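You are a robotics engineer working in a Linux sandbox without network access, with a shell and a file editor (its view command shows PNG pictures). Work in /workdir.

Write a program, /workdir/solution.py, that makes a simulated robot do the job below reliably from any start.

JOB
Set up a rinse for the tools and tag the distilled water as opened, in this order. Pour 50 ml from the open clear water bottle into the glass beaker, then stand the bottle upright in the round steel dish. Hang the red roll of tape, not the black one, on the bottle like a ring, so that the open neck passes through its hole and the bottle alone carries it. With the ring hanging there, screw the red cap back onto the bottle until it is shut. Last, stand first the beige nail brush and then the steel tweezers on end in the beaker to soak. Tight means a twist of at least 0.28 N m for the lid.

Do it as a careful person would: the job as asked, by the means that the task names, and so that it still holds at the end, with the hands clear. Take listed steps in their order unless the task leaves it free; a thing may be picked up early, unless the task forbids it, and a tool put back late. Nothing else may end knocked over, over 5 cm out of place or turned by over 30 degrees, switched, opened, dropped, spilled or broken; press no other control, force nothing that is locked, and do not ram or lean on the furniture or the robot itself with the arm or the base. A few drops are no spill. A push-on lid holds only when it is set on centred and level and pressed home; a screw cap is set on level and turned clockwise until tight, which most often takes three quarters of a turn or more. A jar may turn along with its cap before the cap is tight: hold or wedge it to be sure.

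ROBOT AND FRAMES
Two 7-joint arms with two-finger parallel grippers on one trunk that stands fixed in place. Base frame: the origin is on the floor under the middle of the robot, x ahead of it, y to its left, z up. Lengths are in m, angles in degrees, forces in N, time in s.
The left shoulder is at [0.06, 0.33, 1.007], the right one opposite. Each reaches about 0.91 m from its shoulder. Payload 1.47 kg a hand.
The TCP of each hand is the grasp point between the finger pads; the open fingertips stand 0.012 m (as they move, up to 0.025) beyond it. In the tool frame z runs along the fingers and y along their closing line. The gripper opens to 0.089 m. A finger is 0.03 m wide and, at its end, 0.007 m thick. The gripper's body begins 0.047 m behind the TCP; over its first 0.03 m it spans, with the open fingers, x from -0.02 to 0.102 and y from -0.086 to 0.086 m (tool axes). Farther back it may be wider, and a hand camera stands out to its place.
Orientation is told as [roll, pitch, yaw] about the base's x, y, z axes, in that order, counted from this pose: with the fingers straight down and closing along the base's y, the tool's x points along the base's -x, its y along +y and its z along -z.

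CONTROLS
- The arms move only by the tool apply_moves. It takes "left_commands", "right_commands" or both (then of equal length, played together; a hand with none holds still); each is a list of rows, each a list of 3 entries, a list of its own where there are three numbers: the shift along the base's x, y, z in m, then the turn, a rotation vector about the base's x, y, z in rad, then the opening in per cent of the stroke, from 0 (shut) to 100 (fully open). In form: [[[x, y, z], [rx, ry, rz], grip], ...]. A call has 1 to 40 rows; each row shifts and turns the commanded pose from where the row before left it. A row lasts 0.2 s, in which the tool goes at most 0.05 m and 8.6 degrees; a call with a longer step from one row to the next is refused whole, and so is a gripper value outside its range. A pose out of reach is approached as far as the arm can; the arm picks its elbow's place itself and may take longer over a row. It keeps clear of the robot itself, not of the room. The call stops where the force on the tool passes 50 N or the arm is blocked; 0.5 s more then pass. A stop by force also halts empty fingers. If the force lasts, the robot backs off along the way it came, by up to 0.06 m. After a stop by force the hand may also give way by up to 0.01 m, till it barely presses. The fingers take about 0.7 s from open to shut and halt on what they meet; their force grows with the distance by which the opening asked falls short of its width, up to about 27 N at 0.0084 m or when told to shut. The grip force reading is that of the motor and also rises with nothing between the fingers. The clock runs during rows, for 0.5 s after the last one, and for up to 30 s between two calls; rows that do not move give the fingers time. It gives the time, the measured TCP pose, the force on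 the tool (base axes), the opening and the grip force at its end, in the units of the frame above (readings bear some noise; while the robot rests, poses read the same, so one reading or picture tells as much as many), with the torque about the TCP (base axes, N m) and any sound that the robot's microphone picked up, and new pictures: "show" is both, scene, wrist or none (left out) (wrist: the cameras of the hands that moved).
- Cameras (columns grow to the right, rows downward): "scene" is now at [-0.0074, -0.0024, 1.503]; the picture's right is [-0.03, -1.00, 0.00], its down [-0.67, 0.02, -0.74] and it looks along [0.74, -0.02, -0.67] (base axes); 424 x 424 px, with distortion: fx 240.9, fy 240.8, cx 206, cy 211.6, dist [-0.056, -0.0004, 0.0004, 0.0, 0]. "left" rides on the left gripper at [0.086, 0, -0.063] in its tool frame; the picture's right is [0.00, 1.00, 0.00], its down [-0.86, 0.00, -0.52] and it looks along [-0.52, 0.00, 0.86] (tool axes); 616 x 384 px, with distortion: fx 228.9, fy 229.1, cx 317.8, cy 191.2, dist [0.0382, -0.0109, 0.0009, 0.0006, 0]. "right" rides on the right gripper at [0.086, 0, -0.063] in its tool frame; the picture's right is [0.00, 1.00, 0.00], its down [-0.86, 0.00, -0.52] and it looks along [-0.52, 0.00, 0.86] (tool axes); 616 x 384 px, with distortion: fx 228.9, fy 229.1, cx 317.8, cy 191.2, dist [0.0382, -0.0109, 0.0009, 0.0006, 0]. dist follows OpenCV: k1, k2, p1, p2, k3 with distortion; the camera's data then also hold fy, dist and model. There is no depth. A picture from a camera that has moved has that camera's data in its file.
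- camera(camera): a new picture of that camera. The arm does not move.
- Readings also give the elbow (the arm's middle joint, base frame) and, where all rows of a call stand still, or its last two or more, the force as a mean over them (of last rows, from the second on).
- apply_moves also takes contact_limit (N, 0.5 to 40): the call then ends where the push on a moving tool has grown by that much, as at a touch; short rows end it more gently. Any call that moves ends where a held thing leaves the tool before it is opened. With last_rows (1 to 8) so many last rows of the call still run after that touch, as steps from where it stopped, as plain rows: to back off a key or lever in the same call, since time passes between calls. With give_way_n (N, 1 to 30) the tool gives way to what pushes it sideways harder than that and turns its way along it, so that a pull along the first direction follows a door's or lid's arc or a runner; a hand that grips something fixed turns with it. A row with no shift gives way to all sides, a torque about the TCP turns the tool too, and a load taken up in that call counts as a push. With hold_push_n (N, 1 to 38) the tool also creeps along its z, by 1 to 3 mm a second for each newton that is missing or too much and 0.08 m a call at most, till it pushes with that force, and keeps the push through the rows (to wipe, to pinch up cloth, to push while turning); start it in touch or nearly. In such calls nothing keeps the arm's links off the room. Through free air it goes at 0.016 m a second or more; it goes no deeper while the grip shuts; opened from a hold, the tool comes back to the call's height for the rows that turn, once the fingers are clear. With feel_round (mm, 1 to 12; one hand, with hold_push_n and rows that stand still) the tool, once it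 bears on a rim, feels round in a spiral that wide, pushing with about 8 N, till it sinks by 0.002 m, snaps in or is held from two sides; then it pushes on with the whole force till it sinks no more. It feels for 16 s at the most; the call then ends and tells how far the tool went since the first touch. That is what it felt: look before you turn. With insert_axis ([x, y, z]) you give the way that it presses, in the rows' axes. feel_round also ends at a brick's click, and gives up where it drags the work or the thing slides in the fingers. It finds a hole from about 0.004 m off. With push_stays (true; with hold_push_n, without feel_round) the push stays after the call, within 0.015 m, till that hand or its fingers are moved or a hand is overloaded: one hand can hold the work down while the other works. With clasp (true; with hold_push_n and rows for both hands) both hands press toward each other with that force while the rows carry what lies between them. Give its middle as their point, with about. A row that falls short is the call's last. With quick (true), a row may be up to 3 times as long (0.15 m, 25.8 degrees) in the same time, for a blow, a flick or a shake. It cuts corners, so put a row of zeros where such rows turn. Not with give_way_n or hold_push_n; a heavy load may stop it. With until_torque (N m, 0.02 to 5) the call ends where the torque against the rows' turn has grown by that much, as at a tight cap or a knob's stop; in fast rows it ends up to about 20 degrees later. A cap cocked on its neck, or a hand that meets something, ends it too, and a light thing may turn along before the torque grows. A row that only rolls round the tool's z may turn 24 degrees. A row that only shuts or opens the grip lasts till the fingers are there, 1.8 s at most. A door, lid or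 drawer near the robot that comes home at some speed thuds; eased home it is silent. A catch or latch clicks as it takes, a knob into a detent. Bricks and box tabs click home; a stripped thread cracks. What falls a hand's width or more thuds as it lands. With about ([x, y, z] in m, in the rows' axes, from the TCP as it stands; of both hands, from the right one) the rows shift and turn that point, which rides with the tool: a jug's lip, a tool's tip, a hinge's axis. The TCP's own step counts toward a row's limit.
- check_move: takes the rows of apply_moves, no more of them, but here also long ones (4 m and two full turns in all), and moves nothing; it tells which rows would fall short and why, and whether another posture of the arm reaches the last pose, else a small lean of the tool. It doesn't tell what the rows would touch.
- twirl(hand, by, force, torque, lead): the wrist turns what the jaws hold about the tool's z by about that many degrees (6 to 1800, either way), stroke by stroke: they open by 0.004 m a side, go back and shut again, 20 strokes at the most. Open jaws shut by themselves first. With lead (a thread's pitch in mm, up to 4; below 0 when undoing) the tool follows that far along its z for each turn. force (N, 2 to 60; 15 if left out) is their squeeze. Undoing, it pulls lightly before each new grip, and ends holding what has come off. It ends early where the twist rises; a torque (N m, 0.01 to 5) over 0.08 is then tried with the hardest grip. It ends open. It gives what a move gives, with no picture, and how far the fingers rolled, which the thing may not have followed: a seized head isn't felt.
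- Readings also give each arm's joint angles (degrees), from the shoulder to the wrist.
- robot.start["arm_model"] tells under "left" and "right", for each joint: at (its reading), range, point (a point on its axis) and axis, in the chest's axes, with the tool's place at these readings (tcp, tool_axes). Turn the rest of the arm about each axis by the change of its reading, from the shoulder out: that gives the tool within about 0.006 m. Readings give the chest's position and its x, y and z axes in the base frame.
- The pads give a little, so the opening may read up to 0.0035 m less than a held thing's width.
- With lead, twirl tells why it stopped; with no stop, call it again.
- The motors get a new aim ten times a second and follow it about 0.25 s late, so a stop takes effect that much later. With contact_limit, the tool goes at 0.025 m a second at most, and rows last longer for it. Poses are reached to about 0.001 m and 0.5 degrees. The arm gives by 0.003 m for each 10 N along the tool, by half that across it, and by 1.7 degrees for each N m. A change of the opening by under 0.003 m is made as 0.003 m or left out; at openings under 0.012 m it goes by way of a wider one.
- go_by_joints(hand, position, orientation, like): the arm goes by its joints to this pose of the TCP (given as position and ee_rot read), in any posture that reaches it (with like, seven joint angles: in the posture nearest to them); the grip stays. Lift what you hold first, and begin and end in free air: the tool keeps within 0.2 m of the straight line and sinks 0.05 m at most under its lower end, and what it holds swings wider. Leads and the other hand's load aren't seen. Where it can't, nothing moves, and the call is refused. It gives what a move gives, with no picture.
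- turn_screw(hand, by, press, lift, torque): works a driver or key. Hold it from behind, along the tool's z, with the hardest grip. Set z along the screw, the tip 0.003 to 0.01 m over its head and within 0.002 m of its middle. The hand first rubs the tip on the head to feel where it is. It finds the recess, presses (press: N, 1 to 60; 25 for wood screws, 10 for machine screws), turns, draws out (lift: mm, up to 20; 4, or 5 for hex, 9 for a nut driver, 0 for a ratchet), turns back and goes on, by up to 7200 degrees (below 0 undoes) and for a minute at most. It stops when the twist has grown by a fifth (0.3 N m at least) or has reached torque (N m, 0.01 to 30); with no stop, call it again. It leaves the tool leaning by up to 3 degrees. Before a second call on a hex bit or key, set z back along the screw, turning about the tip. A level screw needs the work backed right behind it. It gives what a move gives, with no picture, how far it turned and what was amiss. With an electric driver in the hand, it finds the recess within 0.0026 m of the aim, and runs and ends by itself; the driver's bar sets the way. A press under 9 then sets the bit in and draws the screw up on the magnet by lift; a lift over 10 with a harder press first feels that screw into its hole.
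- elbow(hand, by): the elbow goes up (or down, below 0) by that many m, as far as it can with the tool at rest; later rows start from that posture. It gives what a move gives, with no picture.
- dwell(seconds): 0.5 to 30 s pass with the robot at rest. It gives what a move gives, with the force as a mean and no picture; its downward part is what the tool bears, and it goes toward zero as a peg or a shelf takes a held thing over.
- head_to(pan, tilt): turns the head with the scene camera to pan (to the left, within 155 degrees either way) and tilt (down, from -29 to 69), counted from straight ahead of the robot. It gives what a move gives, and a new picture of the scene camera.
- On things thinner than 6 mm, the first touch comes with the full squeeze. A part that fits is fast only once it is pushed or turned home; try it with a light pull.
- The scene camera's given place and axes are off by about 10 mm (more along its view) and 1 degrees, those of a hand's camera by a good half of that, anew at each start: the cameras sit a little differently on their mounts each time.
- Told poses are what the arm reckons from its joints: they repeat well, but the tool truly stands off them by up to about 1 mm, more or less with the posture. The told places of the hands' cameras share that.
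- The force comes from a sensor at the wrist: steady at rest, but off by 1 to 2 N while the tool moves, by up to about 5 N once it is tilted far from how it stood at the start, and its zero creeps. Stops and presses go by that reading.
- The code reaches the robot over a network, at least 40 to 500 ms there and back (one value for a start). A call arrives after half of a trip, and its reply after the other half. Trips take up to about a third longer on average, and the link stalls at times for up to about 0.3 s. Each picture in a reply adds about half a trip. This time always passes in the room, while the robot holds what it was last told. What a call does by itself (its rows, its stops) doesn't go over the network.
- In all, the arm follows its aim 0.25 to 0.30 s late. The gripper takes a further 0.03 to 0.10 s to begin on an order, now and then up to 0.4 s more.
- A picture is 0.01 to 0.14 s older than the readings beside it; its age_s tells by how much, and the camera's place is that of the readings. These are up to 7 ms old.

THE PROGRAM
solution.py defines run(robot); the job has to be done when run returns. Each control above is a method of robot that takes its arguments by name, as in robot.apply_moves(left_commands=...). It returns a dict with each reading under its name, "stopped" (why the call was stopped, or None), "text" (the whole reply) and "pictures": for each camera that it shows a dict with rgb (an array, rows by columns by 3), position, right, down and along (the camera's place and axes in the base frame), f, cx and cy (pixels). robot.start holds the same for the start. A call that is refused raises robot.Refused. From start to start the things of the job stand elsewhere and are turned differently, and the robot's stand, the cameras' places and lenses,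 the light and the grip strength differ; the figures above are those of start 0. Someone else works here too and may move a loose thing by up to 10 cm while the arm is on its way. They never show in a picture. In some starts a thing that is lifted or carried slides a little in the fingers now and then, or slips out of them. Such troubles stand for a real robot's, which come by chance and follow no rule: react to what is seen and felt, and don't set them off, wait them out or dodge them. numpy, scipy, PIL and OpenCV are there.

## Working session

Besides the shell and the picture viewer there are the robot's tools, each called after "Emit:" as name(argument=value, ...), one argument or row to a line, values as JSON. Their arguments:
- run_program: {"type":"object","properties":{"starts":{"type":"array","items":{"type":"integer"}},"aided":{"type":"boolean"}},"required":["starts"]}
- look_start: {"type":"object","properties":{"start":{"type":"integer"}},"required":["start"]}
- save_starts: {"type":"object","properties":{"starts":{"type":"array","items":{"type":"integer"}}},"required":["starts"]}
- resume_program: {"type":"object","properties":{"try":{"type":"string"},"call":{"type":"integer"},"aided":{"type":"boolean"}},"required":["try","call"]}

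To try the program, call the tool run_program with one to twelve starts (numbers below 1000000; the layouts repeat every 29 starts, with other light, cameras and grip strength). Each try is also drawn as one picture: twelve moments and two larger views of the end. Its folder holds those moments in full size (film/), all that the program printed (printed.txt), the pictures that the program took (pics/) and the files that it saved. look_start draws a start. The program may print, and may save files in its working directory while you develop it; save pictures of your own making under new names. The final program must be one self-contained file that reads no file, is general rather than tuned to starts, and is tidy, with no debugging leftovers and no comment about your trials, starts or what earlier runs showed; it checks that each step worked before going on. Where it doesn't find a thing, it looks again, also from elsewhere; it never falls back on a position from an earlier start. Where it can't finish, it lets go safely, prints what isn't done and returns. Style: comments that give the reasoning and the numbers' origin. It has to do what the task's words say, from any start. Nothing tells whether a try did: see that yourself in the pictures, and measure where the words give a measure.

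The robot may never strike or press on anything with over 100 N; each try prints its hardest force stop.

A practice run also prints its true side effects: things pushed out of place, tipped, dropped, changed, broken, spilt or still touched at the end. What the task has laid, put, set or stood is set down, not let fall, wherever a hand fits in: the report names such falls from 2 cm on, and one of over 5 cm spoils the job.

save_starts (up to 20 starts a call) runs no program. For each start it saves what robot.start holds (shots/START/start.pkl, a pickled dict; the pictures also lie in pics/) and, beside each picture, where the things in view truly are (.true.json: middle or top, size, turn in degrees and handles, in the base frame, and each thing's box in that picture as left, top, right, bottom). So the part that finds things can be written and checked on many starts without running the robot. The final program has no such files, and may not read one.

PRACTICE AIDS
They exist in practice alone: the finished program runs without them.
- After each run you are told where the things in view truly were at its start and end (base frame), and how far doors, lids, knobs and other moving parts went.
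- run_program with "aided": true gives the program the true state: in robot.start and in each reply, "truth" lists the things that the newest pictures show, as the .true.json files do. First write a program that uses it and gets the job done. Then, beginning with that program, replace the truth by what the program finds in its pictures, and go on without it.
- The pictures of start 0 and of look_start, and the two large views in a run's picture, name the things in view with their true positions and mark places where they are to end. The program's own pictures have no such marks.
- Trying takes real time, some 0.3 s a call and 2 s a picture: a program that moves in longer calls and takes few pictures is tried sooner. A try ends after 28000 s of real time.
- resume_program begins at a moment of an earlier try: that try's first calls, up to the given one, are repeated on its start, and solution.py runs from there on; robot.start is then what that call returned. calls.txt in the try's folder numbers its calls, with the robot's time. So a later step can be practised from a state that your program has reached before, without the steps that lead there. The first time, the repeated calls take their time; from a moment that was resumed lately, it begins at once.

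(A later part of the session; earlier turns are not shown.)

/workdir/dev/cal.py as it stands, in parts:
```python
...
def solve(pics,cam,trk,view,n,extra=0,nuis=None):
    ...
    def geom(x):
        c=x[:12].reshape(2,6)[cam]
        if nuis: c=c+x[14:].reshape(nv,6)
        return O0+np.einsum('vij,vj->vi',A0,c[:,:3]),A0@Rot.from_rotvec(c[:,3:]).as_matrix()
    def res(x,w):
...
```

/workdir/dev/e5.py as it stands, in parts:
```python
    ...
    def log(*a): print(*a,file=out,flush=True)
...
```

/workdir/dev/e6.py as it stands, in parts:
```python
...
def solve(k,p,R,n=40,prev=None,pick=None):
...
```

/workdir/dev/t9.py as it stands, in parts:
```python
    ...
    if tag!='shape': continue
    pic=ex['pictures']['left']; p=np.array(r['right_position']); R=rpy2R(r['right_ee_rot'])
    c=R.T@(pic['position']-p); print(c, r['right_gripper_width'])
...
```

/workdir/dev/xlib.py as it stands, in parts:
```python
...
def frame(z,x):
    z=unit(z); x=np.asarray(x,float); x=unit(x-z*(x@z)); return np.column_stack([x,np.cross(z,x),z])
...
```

View /workdir/v/a.png

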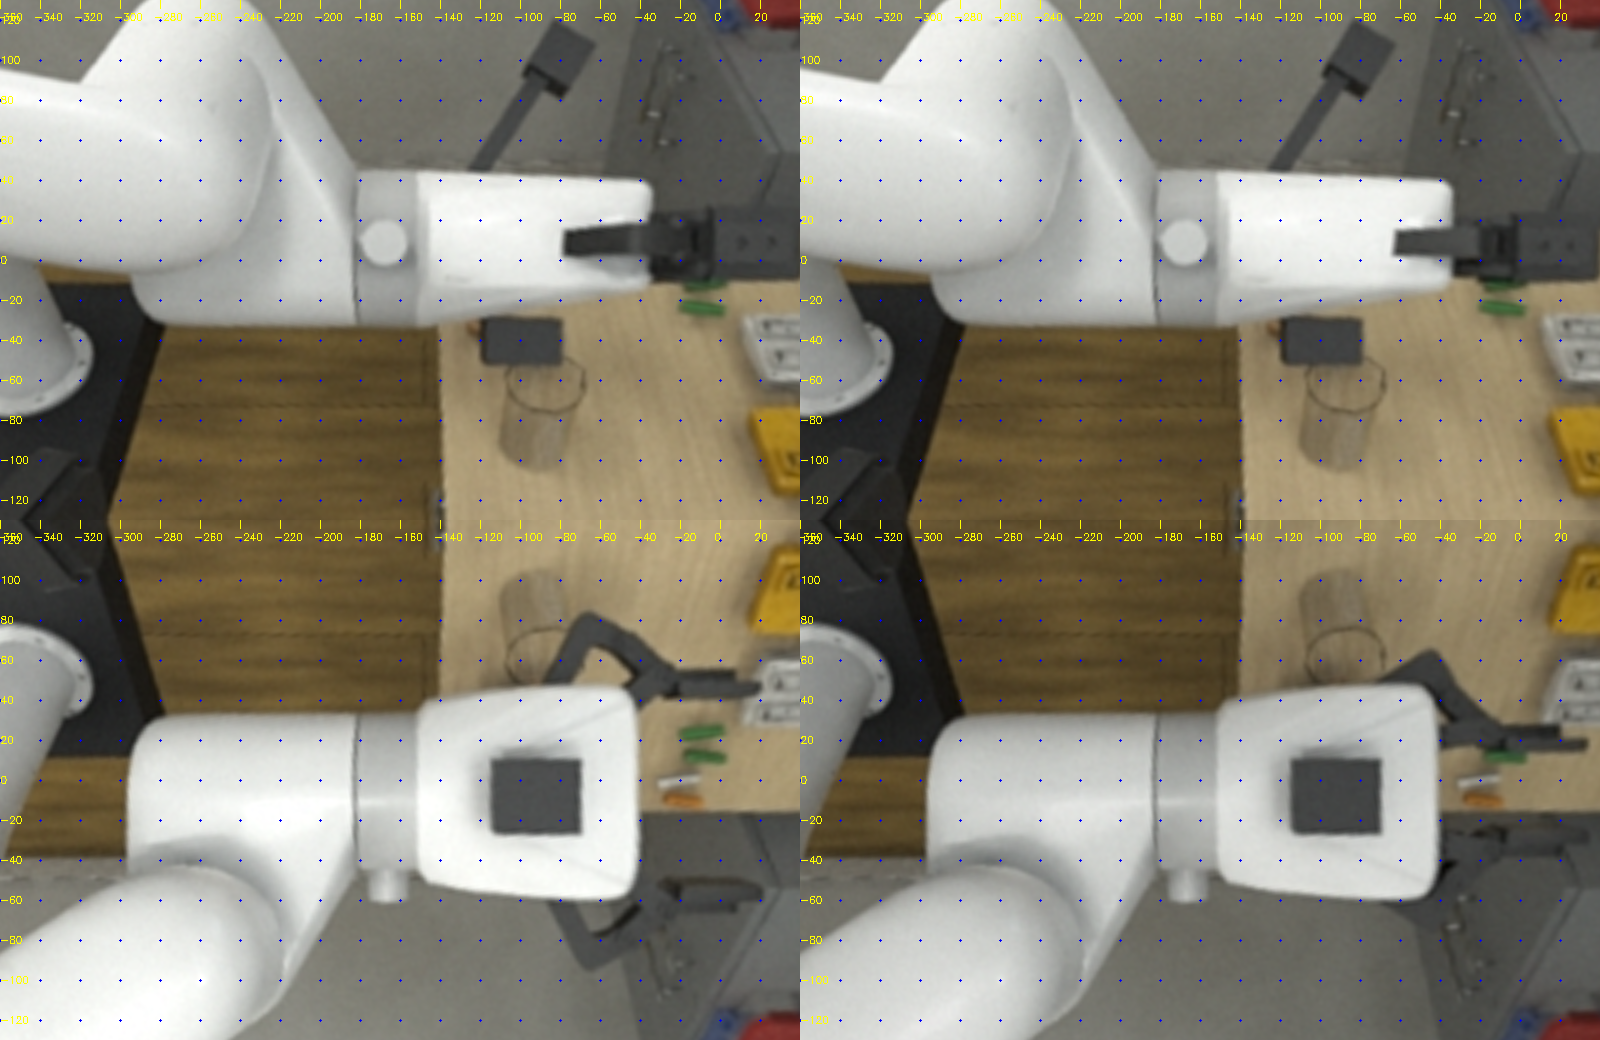

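```bash
mkdir -p /workdir/src && cd /workdir
cat > src/a_base.py <<'E'
"""Pour 50 ml, stand the bottle in the dish, ring it with tape, cap it, and soak two tools.

The right hand pours, holds the bottle and moves the tools; the left hand brings the tape and
the cap. Everything is found with the two hand cameras, which are first calibrated against the
bench and the fingers. Lengths are in m, forces in N, and a pose is a 4 x 4 matrix.
"""
import warnings
from dataclasses import dataclass
from functools import cached_property

import cv2
import numpy as np
from scipy.sparse import coo_matrix
from scipy.sparse.csgraph import connected_components
from scipy.spatial.transform import Rotation

# Sizes of the bench and of the things on it, as measured. Heights count from a thing's foot.
BENCH = 0.75
BOTTLE_R, BOTTLE_H, SHOULDER_H, NECK_H = 0.038, 0.243, 0.16, 0.218
MOUTH_R = 0.014
COLLAR_R, COLLAR_LOW, COLLAR_TOP = 0.0163, 0.2240, 0.2285    # the red band under the thread
LABEL_TOP = 0.143                                           # its top stripe is teal
BEAKER_R, BEAKER_H, BEAKER_WALL, BEAKER_FLOOR = 0.0355, 0.095, 0.002, 0.004
DISH_R, DISH_H, DISH_FLOOR, DISH_FLOOR_R = 0.074, 0.042, 0.014, 0.047
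TAPE_R, TAPE_CORE_R, TAPE_HOLE_R, TAPE_H = 0.031, 0.0205, 0.0175, 0.019
CAP_R, CAP_H = 0.0175, 0.022
BRUSH = np.array([0.095, 0.036, 0.034])
TWEEZERS = np.array([0.120, 0.011, 0.009])

X, Y, UP = np.eye(3)
HANDS = ('left', 'right')
STROKE = 0.089
FINGERS_DOWN = np.diag([-1.0, 1.0, -1.0])                   # where roll, pitch and yaw are zero


class Trouble(Exception):
    """A step did not work; the message says how."""


# ------------------------------------------------------------------------------------ geometry

def unit(v):
    v = np.asarray(v, float)
    return v / np.linalg.norm(v, axis=-1, keepdims=True)


def heading(degrees):
    return np.array([np.cos(np.radians(degrees)), np.sin(np.radians(degrees)), 0.0])


def bearing(v):
    return np.degrees(np.arctan2(v[1], v[0]))


def pose(position=(0, 0, 0), axes=np.eye(3)):
    result = np.eye(4)
    result[:3, :3], result[:3, 3] = axes, position
    return result


def turn(axis, degrees):
    return Rotation.from_rotvec(np.radians(degrees) * np.asarray(axis, float)).as_matrix()


def nudge(six):
    """The pose made of a shift and a rotation vector."""
    return pose(six[:3], Rotation.from_rotvec(six[3:6]).as_matrix())


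def axes_from(z, x):
    """Axes with this z, and with their x as near to the given one as can be."""
    z = unit(z)
    x = unit(x - z * (x @ z))
    return np.column_stack([x, np.cross(z, x), z])


def from_angles(angles):
    return Rotation.from_euler('xyz', angles, degrees=True).as_matrix() @ FINGERS_DOWN


def to_angles(axes):
    with warnings.catch_warnings():
        warnings.simplefilter('ignore')      # a level tool is in gimbal lock, which does no harm
        return Rotation.from_matrix(axes @ FINGERS_DOWN).as_euler('xyz', degrees=True)


def shifted(frame, shift):
    return pose(frame[:3, 3] + shift, frame[:3, :3])


def backed(tool, distance):
    return shifted(tool, -distance * tool[:3, 2])


def at_height(frame, z):
    return shifted(frame, (z - frame[2, 3]) * UP)


def apply(frame, points):
    return points @ frame[:3, :3].T + frame[:3, 3]


def inverse(frame):
    return np.linalg.inv(frame)


def difference(a, b):
    """The shift and the rotation vector, in base axes, that lead from pose a to pose b."""
    return b[:3, 3] - a[:3, 3], Rotation.from_matrix(b[:3, :3] @ a[:3, :3].T).as_rotvec()


def apart(a, b):
    """The level distance between two poses."""
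    return np.linalg.norm(a[:2, 3] - b[:2, 3])


def lean(frame):
    """The angle in degrees between a frame's z and the vertical."""
    return np.degrees(np.arccos(np.clip(frame[2, 2], -1, 1)))


def circle(radius, z=0.0, count=36):
    a = np.linspace(0, 2 * np.pi, count, endpoint=False)
    return np.c_[radius * np.cos(a), radius * np.sin(a), np.full(count, z)]


def tip_reach(width):
    """How far the fingertips stand beyond the TCP; they swing on an arc (felt on the bench)."""
    return np.interp(width, [0.008, 0.0326, 0.062, STROKE], [0.025, 0.0244, 0.0205, 0.012])

E
cat > src/b_camera.py <<'E'

# ------------------------------------------------------------------------------------- cameras

class Eye:
    """What is learnt about one hand camera: how it really sits, and how it shows the bench."""

    def __init__(self):
        self.mount = np.eye(4)
        self.wood = np.ones(3, np.float32)


class View:
    """One undistorted picture of a hand camera, with the tool's pose when it was taken."""

    def __init__(self, picture, eye, tool, width):
        self.eye, self.tool, self.width = eye, tool, width
        self.lens = np.array([[picture['f'], 0, picture['cx']],
                              [0, picture['fy'], picture['cy']], [0, 0, 1.0]])
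        self.told = pose(picture['position'],
                         np.column_stack([picture[k] for k in ('right', 'down', 'along')]))
        self.size = picture['rgb'].shape[1::-1]
        maps = cv2.initUndistortRectifyMap(self.lens, np.array(picture['dist'], float), None,
                                           self.lens, self.size, cv2.CV_32FC1)
        self.rgb = cv2.remap(picture['rgb'], *maps, cv2.INTER_CUBIC, None, cv2.BORDER_REPLICATE)

    @property
    def camera(self):
        return self.told @ self.eye.mount

    def project(self, points, camera=None):
        p = apply(inverse(self.camera if camera is None else camera), points) @ self.lens.T
        return p[..., :2] / np.maximum(p[..., 2:], 1e-3)

    def rays(self, pixels):
        """Directions in the camera's own axes."""
        return np.c_[pixels, np.ones(len(pixels))] @ np.linalg.inv(self.lens).T

    def hide(self, points):
        """Leave out of all searches the part of the picture that this convex body covers."""
        hull = cv2.convexHull(np.clip(self.project(points), -5000, 5000).astype(np.int32))
        cv2.fillConvexPoly(self.clear, hull, 0)

    @cached_property
    def clear(self):
        """1 where the picture shows the room, 0 on the hand's own fingers."""
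        mask = np.ones(self.size[::-1], np.float32)
        tip, inner = tip_reach(self.width), self.width / 2
        plate = [[x, y, z] for x in (-0.016, 0.016) for y in (inner - 0.001, inner + 0.014)
                 for z in (tip - 0.002, tip - 0.05)]
        link = [[x, y, z] for x in (-0.016, 0.018)
                for y, z in ((inner - 0.008, tip - 0.045), (inner + 0.018, tip - 0.035),
                             (0.06 + inner, tip - 0.07), (inner, tip - 0.07))]
        for part in (plate, link):
            for side in (1, -1):
                pixels = self.project(apply(self.tool, np.array(part) * [1, side, 1]))
                cv2.fillConvexPoly(mask, cv2.convexHull(pixels.astype(np.int32)), 0)
        return mask

    # Colours are divided by that of the bench, which cancels the camera's cast: bare wood then
    # has equal channels in light and in shadow.
    @cached_property
    def colour(self):
        return cv2.GaussianBlur(self.rgb.astype(np.float32), (0, 0), 0.7) / self.eye.wood

    @cached_property
    def grey(self):
        return self.colour.mean(2)

    @cached_property
    def redness(self):
        r, g = self.colour[..., 0], self.colour[..., 1]
        return (r - g) / (r + g + 0.1)

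    @cached_property
    def yellowness(self):
        g, b = self.colour[..., 1], self.colour[..., 2]
        return (g - b) / (g + b + 0.1)


def sample(image, pixels):
    pixels = pixels.astype(np.float32).reshape(len(pixels), -1, 2)
    return cv2.remap(image, pixels, None, cv2.INTER_LINEAR)


def edge_offsets(image, pixels, normals, reach):
    """How far along each normal the image falls most steeply (in px), and by how much."""
    steps = np.arange(-reach - 1.5, reach + 1.6, 0.5)
    profile = sample(image, pixels[:, None] + steps[:, None] * normals[:, None])
    fall = profile[:, :-4] - profile[:, 4:]
    return peak_offsets(fall, steps[2:-2], reach)


def peak_offsets(response, steps, reach):
    """The best local peak of each row, nearer ones preferred, to a fraction of a step."""
    before, middle, after = response[:, :-2], response[:, 1:-1], response[:, 2:]
    peaks = np.where((middle >= before) & (middle > after), middle, 0)
    best = np.argmax(peaks * (1 - 0.5 * (steps[1:-1] / reach) ** 2), 1)
    rows = np.arange(len(best))
    a, b, c = before[rows, best], middle[rows, best], after[rows, best]
    fraction = np.clip(0.5 * (a - c) / np.minimum(a - 2 * b + c, -1e-9), -0.5, 0.5)
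    return steps[1:-1][best] + fraction * (steps[1] - steps[0]), peaks[rows, best]


def gauss_newton(residuals, x, spread):
    """One least-squares step. Both the residuals and x / spread count as unit normal errors."""
    r = residuals(x)
    slopes = np.stack([(residuals(x + 0.01 * d) - r) / 0.01 for d in np.diag(spread)], 1)
    return x - spread * np.linalg.solve(slopes.T @ slopes + np.eye(len(x)),
                                        slopes.T @ r + x / spread)


def match_features(views):
    """Points of the bench seen in several views: each sighting's point, view and ray."""
    sift = cv2.SIFT_create(1500, contrastThreshold=0.02, enable_precise_upscale=True)
    rays, codes = [], []
    for view in views:
        keys, code = sift.detectAndCompute(cv2.cvtColor(view.rgb, cv2.COLOR_RGB2GRAY), None)
        sharp = np.array([k.size < 12 for k in keys])
        rays.append(view.rays(np.array([k.pt for k in keys]))[sharp])
        codes.append(np.sqrt(code / code.sum(1, keepdims=True))[sharp])
    first = np.cumsum([0] + [len(r) for r in rays])
    pairs = []
    for i, one in enumerate(views):
        for j, other in enumerate(views[:i]):
            likeness = codes[i] @ codes[j].T
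            b, best = likeness.argmax(1), likeness.max(1)
            mutual = likeness.argmax(0)[b] == np.arange(len(b))
            likeness[np.arange(len(b)), b] = -1
            a = np.nonzero(mutual & (1 - best < 0.64 * (1 - likeness.max(1))))[0]   # ratio 0.8
            b = b[a]
            # Keep the pairs whose rays meet near the bench, within twice the cameras' error.
            u, v = rays[i][a] @ one.told[:3, :3].T, rays[j][b] @ other.told[:3, :3].T
            base, normal = other.told[:3, 3] - one.told[:3, 3], np.cross(u, v)
            s, t = ((np.cross(base, w) * normal).sum(1) / ((normal ** 2).sum(1) + 1e-12)
                    for w in (v, u))
            point = one.told[:3, 3] + u * s[:, None]
            miss = np.linalg.norm(u * s[:, None] - base - v * t[:, None], axis=1)
            good = ((miss < 0.025) & (abs(point[:, 2] - BENCH - 0.07) < 0.13)
                    & (np.minimum(s, t) > 0.15) & (np.maximum(s, t) < 0.8))
            pairs.append(np.c_[a[good] + first[i], b[good] + first[j]])
    pairs = np.vstack(pairs)
    graph = coo_matrix((np.ones(len(pairs)), pairs.T), (first[-1], first[-1]))
    label = connected_components(graph, directed=False)[1]
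    seen_in = np.repeat(np.arange(len(views)), np.diff(first))
    sightings = np.bincount(label)
    distinct = np.bincount(np.unique(np.c_[label, seen_in], axis=0)[:, 0])
    keep = ((sightings >= 2) & (sightings == distinct))[label]
    return np.unique(label[keep], return_inverse=True)[1], seen_in[keep], np.vstack(rays)[keep]


def finger_outline():
    """Points on the outline of the open fingers, in tool axes, and points just outside it.

    The figures are the edges as they show in calibrated pictures: the pad's end and its lower
    edge, then the end and the outer edge of the face toward the camera.
    """
    edges = [([9, 44.15, 8.73], [-9, 44.15, 8.73], [0, 0, 1], 8),
             ([-14.78, 44.15, 2], [-14.78, 44.15, -18], [-1, 0, 0], 10),
             ([15, 47, 8.16], [15, 49.5, 8.16], [0, 0, 1], 3),
             ([15, 51.31, 4], [15, 51.31, -3], [0, 1, 0], 5)]
    points = np.vstack([np.linspace(a, b, n) for a, b, _, n in edges])
    outside = points + np.vstack([[out] * n for _, _, out, n in edges])
    along = points + np.vstack([[unit(np.subtract(b, a))] * n for a, b, _, n in edges])
    return [np.vstack([p, p * [1, -1, 1]]) / 1000 for p in (points, along, outside)]


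def calibrate(views):
    """Find how the two cameras really sit on their hands, from views with open fingers.

    The rays to each matched point must meet, and each camera must see its own fingers where
    they are. The first fixes the far field, the second the near field where the grasps happen.
    """
    eyes = list(dict.fromkeys(view.eye for view in views))
    owner = np.array([eyes.index(view.eye) for view in views])
    point, seen_in, rays = match_features(views)
    told = np.array([view.told for view in views])
    focal = views[0].lens[0, 0]

    def misses(x, weight):
        # Besides the two mounts, each view has its own small error: that of the arm's pose.
        six = x[:12].reshape(2, 6)[owner] + x[12:].reshape(-1, 6)
        origin = (told[:, :3, 3] + np.einsum('vij,vj->vi', told[:, :3, :3], six[:, :3]))[seen_in]
        axes = (told[:, :3, :3] @ Rotation.from_rotvec(six[:, 3:]).as_matrix())[seen_in]
        d = unit(np.einsum('nij,nj->ni', axes, rays))
        across = (np.eye(3) - d[:, :, None] * d[:, None]) * weight[:, None, None]
        terms = np.concatenate([across, across @ origin[..., None]], 2).reshape(-1, 12)
        sums = np.stack([np.bincount(point, t) for t in terms.T], 1).reshape(-1, 3, 4)
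        places = np.linalg.solve(sums[..., :3] + 1e-9 * np.eye(3), sums[..., 3:])[..., 0]
        local = np.einsum('nij,ni->nj', axes, places[point] - origin)
        return (local[:, :2] / local[:, 2:] - rays[:, :2]) * focal, local[:, 2]

    def finger_edges(k, x):
        # The brightest of all views shows the black fingers against a light ground.
        own = [view for view in views if view.eye is eyes[k]]
        view, camera = own[-1], own[-1].told @ nudge(x[6 * k:6 * k + 6])
        points, along, outside = (apply(view.tool, p) for p in finger_outline())
        pixels = view.project(points, camera)
        normals = unit(view.project(along, camera) - pixels)[:, ::-1] * [1, -1]
        normals *= np.sign(((view.project(outside, camera) - pixels) * normals).sum(1))[:, None]
        dark = -np.max([v.rgb.mean(2, dtype=np.float32) for v in own], 0)
        offsets, strength = edge_offsets(dark, pixels, normals, 6)
        target = pixels + offsets[:, None] * normals
        return lambda x: (strength > 15) * ((view.project(
            points, view.told @ nudge(x[6 * k:6 * k + 6])) - target) * normals).sum(1)

    spread = np.r_[np.tile([0.004] * 3 + [0.008] * 3, 2),
                   np.tile([0.0004] * 3 + [0.0007] * 3, len(views))]
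    x, weight, fingers = np.zeros(len(spread)), np.ones(len(point)), []
    for stage, scale in enumerate([4, 2, 1, 0.6, 0.4, 0.4, 0.4]):       # px; tightening
        miss, depth = misses(x, weight)
        trust = 1 / (1 + (miss ** 2).sum(1) / scale ** 2) ** (1 if scale > 0.5 else 2)
        weight = trust * (0.4 / np.maximum(depth, 0.1)) ** 2 + 1e-6
        if stage >= 5:
            fingers = [finger_edges(k, x) for k in range(2)]
        finger_trust = [1 / np.sqrt(1 + (f(x) / (7 - stage)) ** 2) for f in fingers]
        x = gauss_newton(lambda x: np.concatenate(
            [(misses(x, weight)[0] * np.sqrt(trust)[:, None]).ravel() / 0.3]
            + [f(x) * t / 0.6 for f, t in zip(fingers, finger_trust)]), x, spread)
    for k, eye in enumerate(eyes):
        eye.mount = nudge(x[6 * k:6 * k + 6])
    return int((np.linalg.norm(misses(x, weight)[0], axis=1) < 0.5).sum())


def learn_wood(views):
    """Most of the bench within the arms' reach is bare, so its median colour is the wood's."""
    grid = np.stack(np.meshgrid(np.arange(0.5, 0.76, 0.005), np.arange(-0.45, 0.6, 0.005),
                                [BENCH]), -1).reshape(-1, 3)
    for eye in {view.eye for view in views}:
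        colours = []
        for view in (v for v in views if v.eye is eye):
            pixels = view.project(grid)
            colours.append(sample(view.rgb, pixels)[sample(view.clear, pixels) > 0.99])
        colours = np.vstack(colours).astype(np.float32) + 1
        level = colours.mean(1, keepdims=True)
        eye.wood = np.median(colours / level, 0) * np.median(level)

E
cat > dev/core.py <<'E'
import glob,os,sys,pickle,time,json
_src=''.join(open(f).read() for f in sorted(glob.glob('/workdir/src/*.py')))
open('/tmp/core_built.py','w').write(_src)
sys.path.insert(0,'/tmp')
from core_built import *
import core_built as C
np.set_printoptions(precision=2,suppress=True,linewidth=180)
def tr(rep):
    t=rep['truth']
    return t['things'] if isinstance(t,dict) else t
def mkviews(L,eyes=None):
    eyes=eyes or {h:Eye() for h in HANDS}
    return [View(r['pictures'][h],eyes[h],pose(r[h+'_position'],from_angles(r[h+'_ee_rot'])),r[h+'_gripper_width']) for r in L for h in HANDS],eyes
E
cat > dev/t10.py <<'E'
from core import *
OUT=pickle.load(open('calout.pkl','rb')); CAL={}
for f in sorted(glob.glob('../runs/006*/log.pkl')):
    L=pickle.load(open(f,'rb')); V,eyes=mkviews(L); t=time.time(); n=calibrate(V); t=time.time()-t; learn_wood(V)
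    x=np.concatenate([np.r_[difference(np.eye(4),eyes[h].mount)] for h in HANDS]); sc=np.tile([1000]*3+[57.3]*3,2)
    print(f[-10:-8],n,f'{t:.1f}s',(x-OUT[f,1][:12])*sc,[eyes[h].wood.round() for h in HANDS]); CAL[f]={h:(eyes[h].mount,eyes[h].wood) for h in HANDS}
pickle.dump(CAL,open('cal2.pkl','wb'))
im=np.hstack([v.rgb*(0.5+0.5*v.clear[...,None])+60*(1-v.clear[...,None])*[0,1,0] for v in V[2:4]]); cv2.imwrite('../v/a.png',im[...,::-1])
E
cd dev; python t10.py
```

```text
29 1197 1.8s [-2.21  1.42 -0.24  0.    0.03  0.04 -1.16  2.5  -0.62  0.11 -0.01  0.04] [array([187., 168., 135.], dtype=float32), array([151., 135., 109.], dtype=float32)]
30 1235 1.7s [-1.22 -0.69  0.32 -0.04  0.03  0.04  0.34  0.17  0.79  0.03 -0.04  0.04] [array([167., 149., 123.], dtype=float32), array([165., 150., 123.], dtype=float32)]
31 1728 2.2s [-0.56  0.1   0.04  0.02 -0.01  0.08 -1.57  0.38 -0.01  0.02  0.    0.05] [array([182., 159., 127.], dtype=float32), array([183., 163., 128.], dtype=float32)]
32 1752 2.1s [-0.7  -0.8   0.71 -0.06 -0.09  0.05 -2.13  0.73 -0.47  0.02 -0.03  0.05] [array([163., 148., 116.], dtype=float32), array([149., 135., 106.], dtype=float32)]
33 1586 2.0s [-0.88 -1.19 -0.31 -0.05 -0.02  0.09 -1.95 -1.45  0.13 -0.07  0.03  0.09] [array([140., 128., 106.], dtype=float32), array([149., 128., 104.], dtype=float32)]
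34 1311 1.9s [ 0.59 -0.4   0.12  0.01 -0.01 -0.03  0.3   0.23  0.26  0.04 -0.03 -0.01] [array([178., 159., 132.], dtype=float32), array([164., 139., 111.], dtype=float32)]
35 1300 1.6s [-0.99 -0.52 -0.52 -0.02  0.05  0.02 -1.26 -0.65  0.52 -0.04  0.03  0.09] [array([154., 139., 112.], dtype=float32), array([143., 132., 106.], dtype=float32)]
36 1198 1.5s [ 0.    1.3   0.57  0.02 -0.04  0.02 -0.65  1.63  0.59  0.03 -0.   -0.03] [array([158., 138., 107.], dtype=float32), array([148., 122.,  91.], dtype=float32)]
37 1259 1.5s [-0.78  1.28 -0.47  0.04  0.01  0.08 -0.7   1.57  0.75  0.04  0.01  0.02] [array([192., 167., 132.], dtype=float32), array([180., 159., 126.], dtype=float32)]
38 1516 1.4s [-0.58  0.17 -0.13  0.04  0.02  0.02 -2.19  1.09  0.96  0.08  0.12 -0.04] [array([143., 134., 109.], dtype=float32), array([164., 151., 118.], dtype=float32)]
39 1315 1.3s [ 0.51 -0.16 -0.2  -0.02 -0.01  0.04  0.97  0.42 -0.44  0.06 -0.02  0.04] [array([184., 167., 132.], dtype=float32), array([153., 136., 107.], dtype=float32)]
40 1145 1.5s [-1.49  0.51 -0.48 -0.05  0.01  0.03 -1.55  2.78 -0.71  0.12 -0.01  0.04] [array([165., 146., 115.], dtype=float32), array([152., 134., 103.], dtype=float32)][ WARN:0@22.227] global loadsave.cpp:1063 imwrite_ Unsupported depth image for selected encoder is fallbacked to CV_8U.
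```

View /workdir/v/a.png

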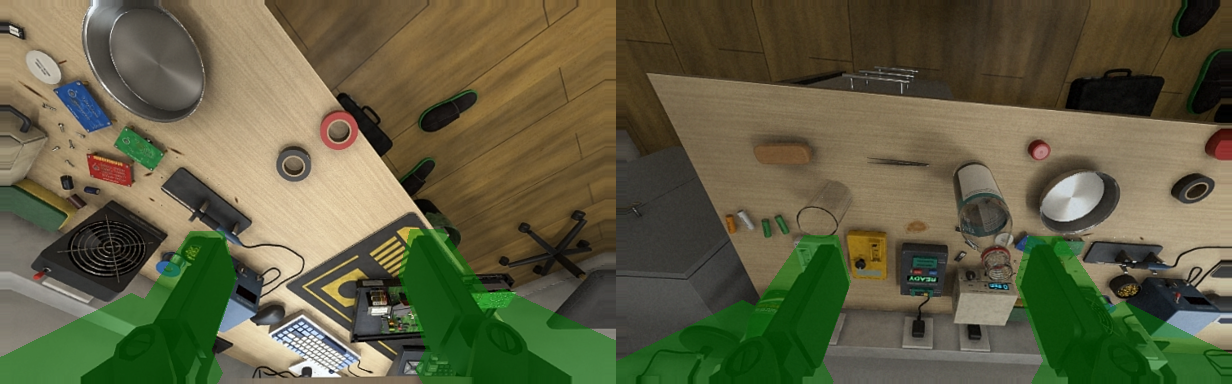

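```bash
cd /workdir && python - <<'E'
s=open('src/b_camera.py').read()
s=s.replace("""        self.rgb = cv2.remap(picture['rgb'], *maps, cv2.INTER_CUBIC, None, cv2.BORDER_REPLICATE)
""","""        self.rgb = cv2.remap(picture['rgb'], *maps, cv2.INTER_CUBIC, None, cv2.BORDER_REPLICATE)
        self.covered = cv2.remap(np.ones(self.size[::-1], np.float32), *maps, cv2.INTER_LINEAR)
""")
s=s.replace("mask = np.ones(self.size[::-1], np.float32)\n","mask = self.covered.copy()\n")
s=s.replace("""        link = [[x, y, z] for x in (-0.016, 0.018)
                for y, z in ((inner - 0.008, tip - 0.045), (inner + 0.018, tip - 0.035),
                             (0.06 + inner, tip - 0.07), (inner, tip - 0.07))]""","""        link = [[x, y, z] for x in (-0.012, 0.016)
                for y, z in ((inner - 0.004, tip - 0.045), (inner + 0.016, tip - 0.04),
                             (0.06 + 0.6 * inner, tip - 0.075), (inner - 0.004, tip - 0.07))]""")
open('src/b_camera.py','w').write(s)
E
cd dev; cat >> core.py <<'E'
def survey_views(f):
    L=pickle.load(open(f,'rb')); V,eyes=mkviews(L); cal=pickle.load(open('/workdir/dev/cal2.pkl','rb'))
    key=[k for k in cal if k.split('/')[-2]==f.split('/')[-2]][0]
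    for h in HANDS: eyes[h].mount,eyes[h].wood=cal[key][h]
    return L,V
E
cat > t11.py <<'E'
from core import *
def plane(v,img,z):
    res=0.002; G=np.array([[0,-res,0.92],[-res,0,0.75],[0,0,z],[0,0,1]])
    H=v.lens@inverse(v.camera)[:3]@G
    return cv2.warpPerspective(img,H,(700,260),flags=cv2.INTER_LINEAR|cv2.WARP_INVERSE_MAP)
def fuse(V,f,z):
    a=0;w=1e-6
    for v in V:
        m=plane(v,v.clear,z); im=plane(v,f(v),z); a=a+im*(m if im.ndim==2 else m[...,None]); w=w+(m if im.ndim==2 else m[...,None])
    return a/w
def ridge(v):
    g=v.grey; c=cv2.morphologyEx(g,cv2.MORPH_CLOSE,cv2.getStructuringElement(cv2.MORPH_ELLIPSE,(7,7))); return np.clip((c-g)/(c+0.05)/0.25,0,1)
cols=[]
for n in (29,36):
    L,V=survey_views(f'../runs/006_start{n}/log.pkl'); V=V[2:]
    g3=lambda a:np.dstack([a]*3)
    cols.append(np.vstack([fuse(V,lambda v:v.rgb.astype(np.float32),0.77),g3(128+fuse(V,lambda v:v.redness,0.78)*600),g3(128+fuse(V,lambda v:v.yellowness,0.78)*600),g3(fuse(V,ridge,0.845)*400),g3(fuse(V,ridge,0.755)*400)]))
cv2.imwrite('../v/a.png',np.clip(np.hstack(cols),0,255).astype(np.uint8)[...,::-1])
E
python t11.py
```

```text
(no output)
```

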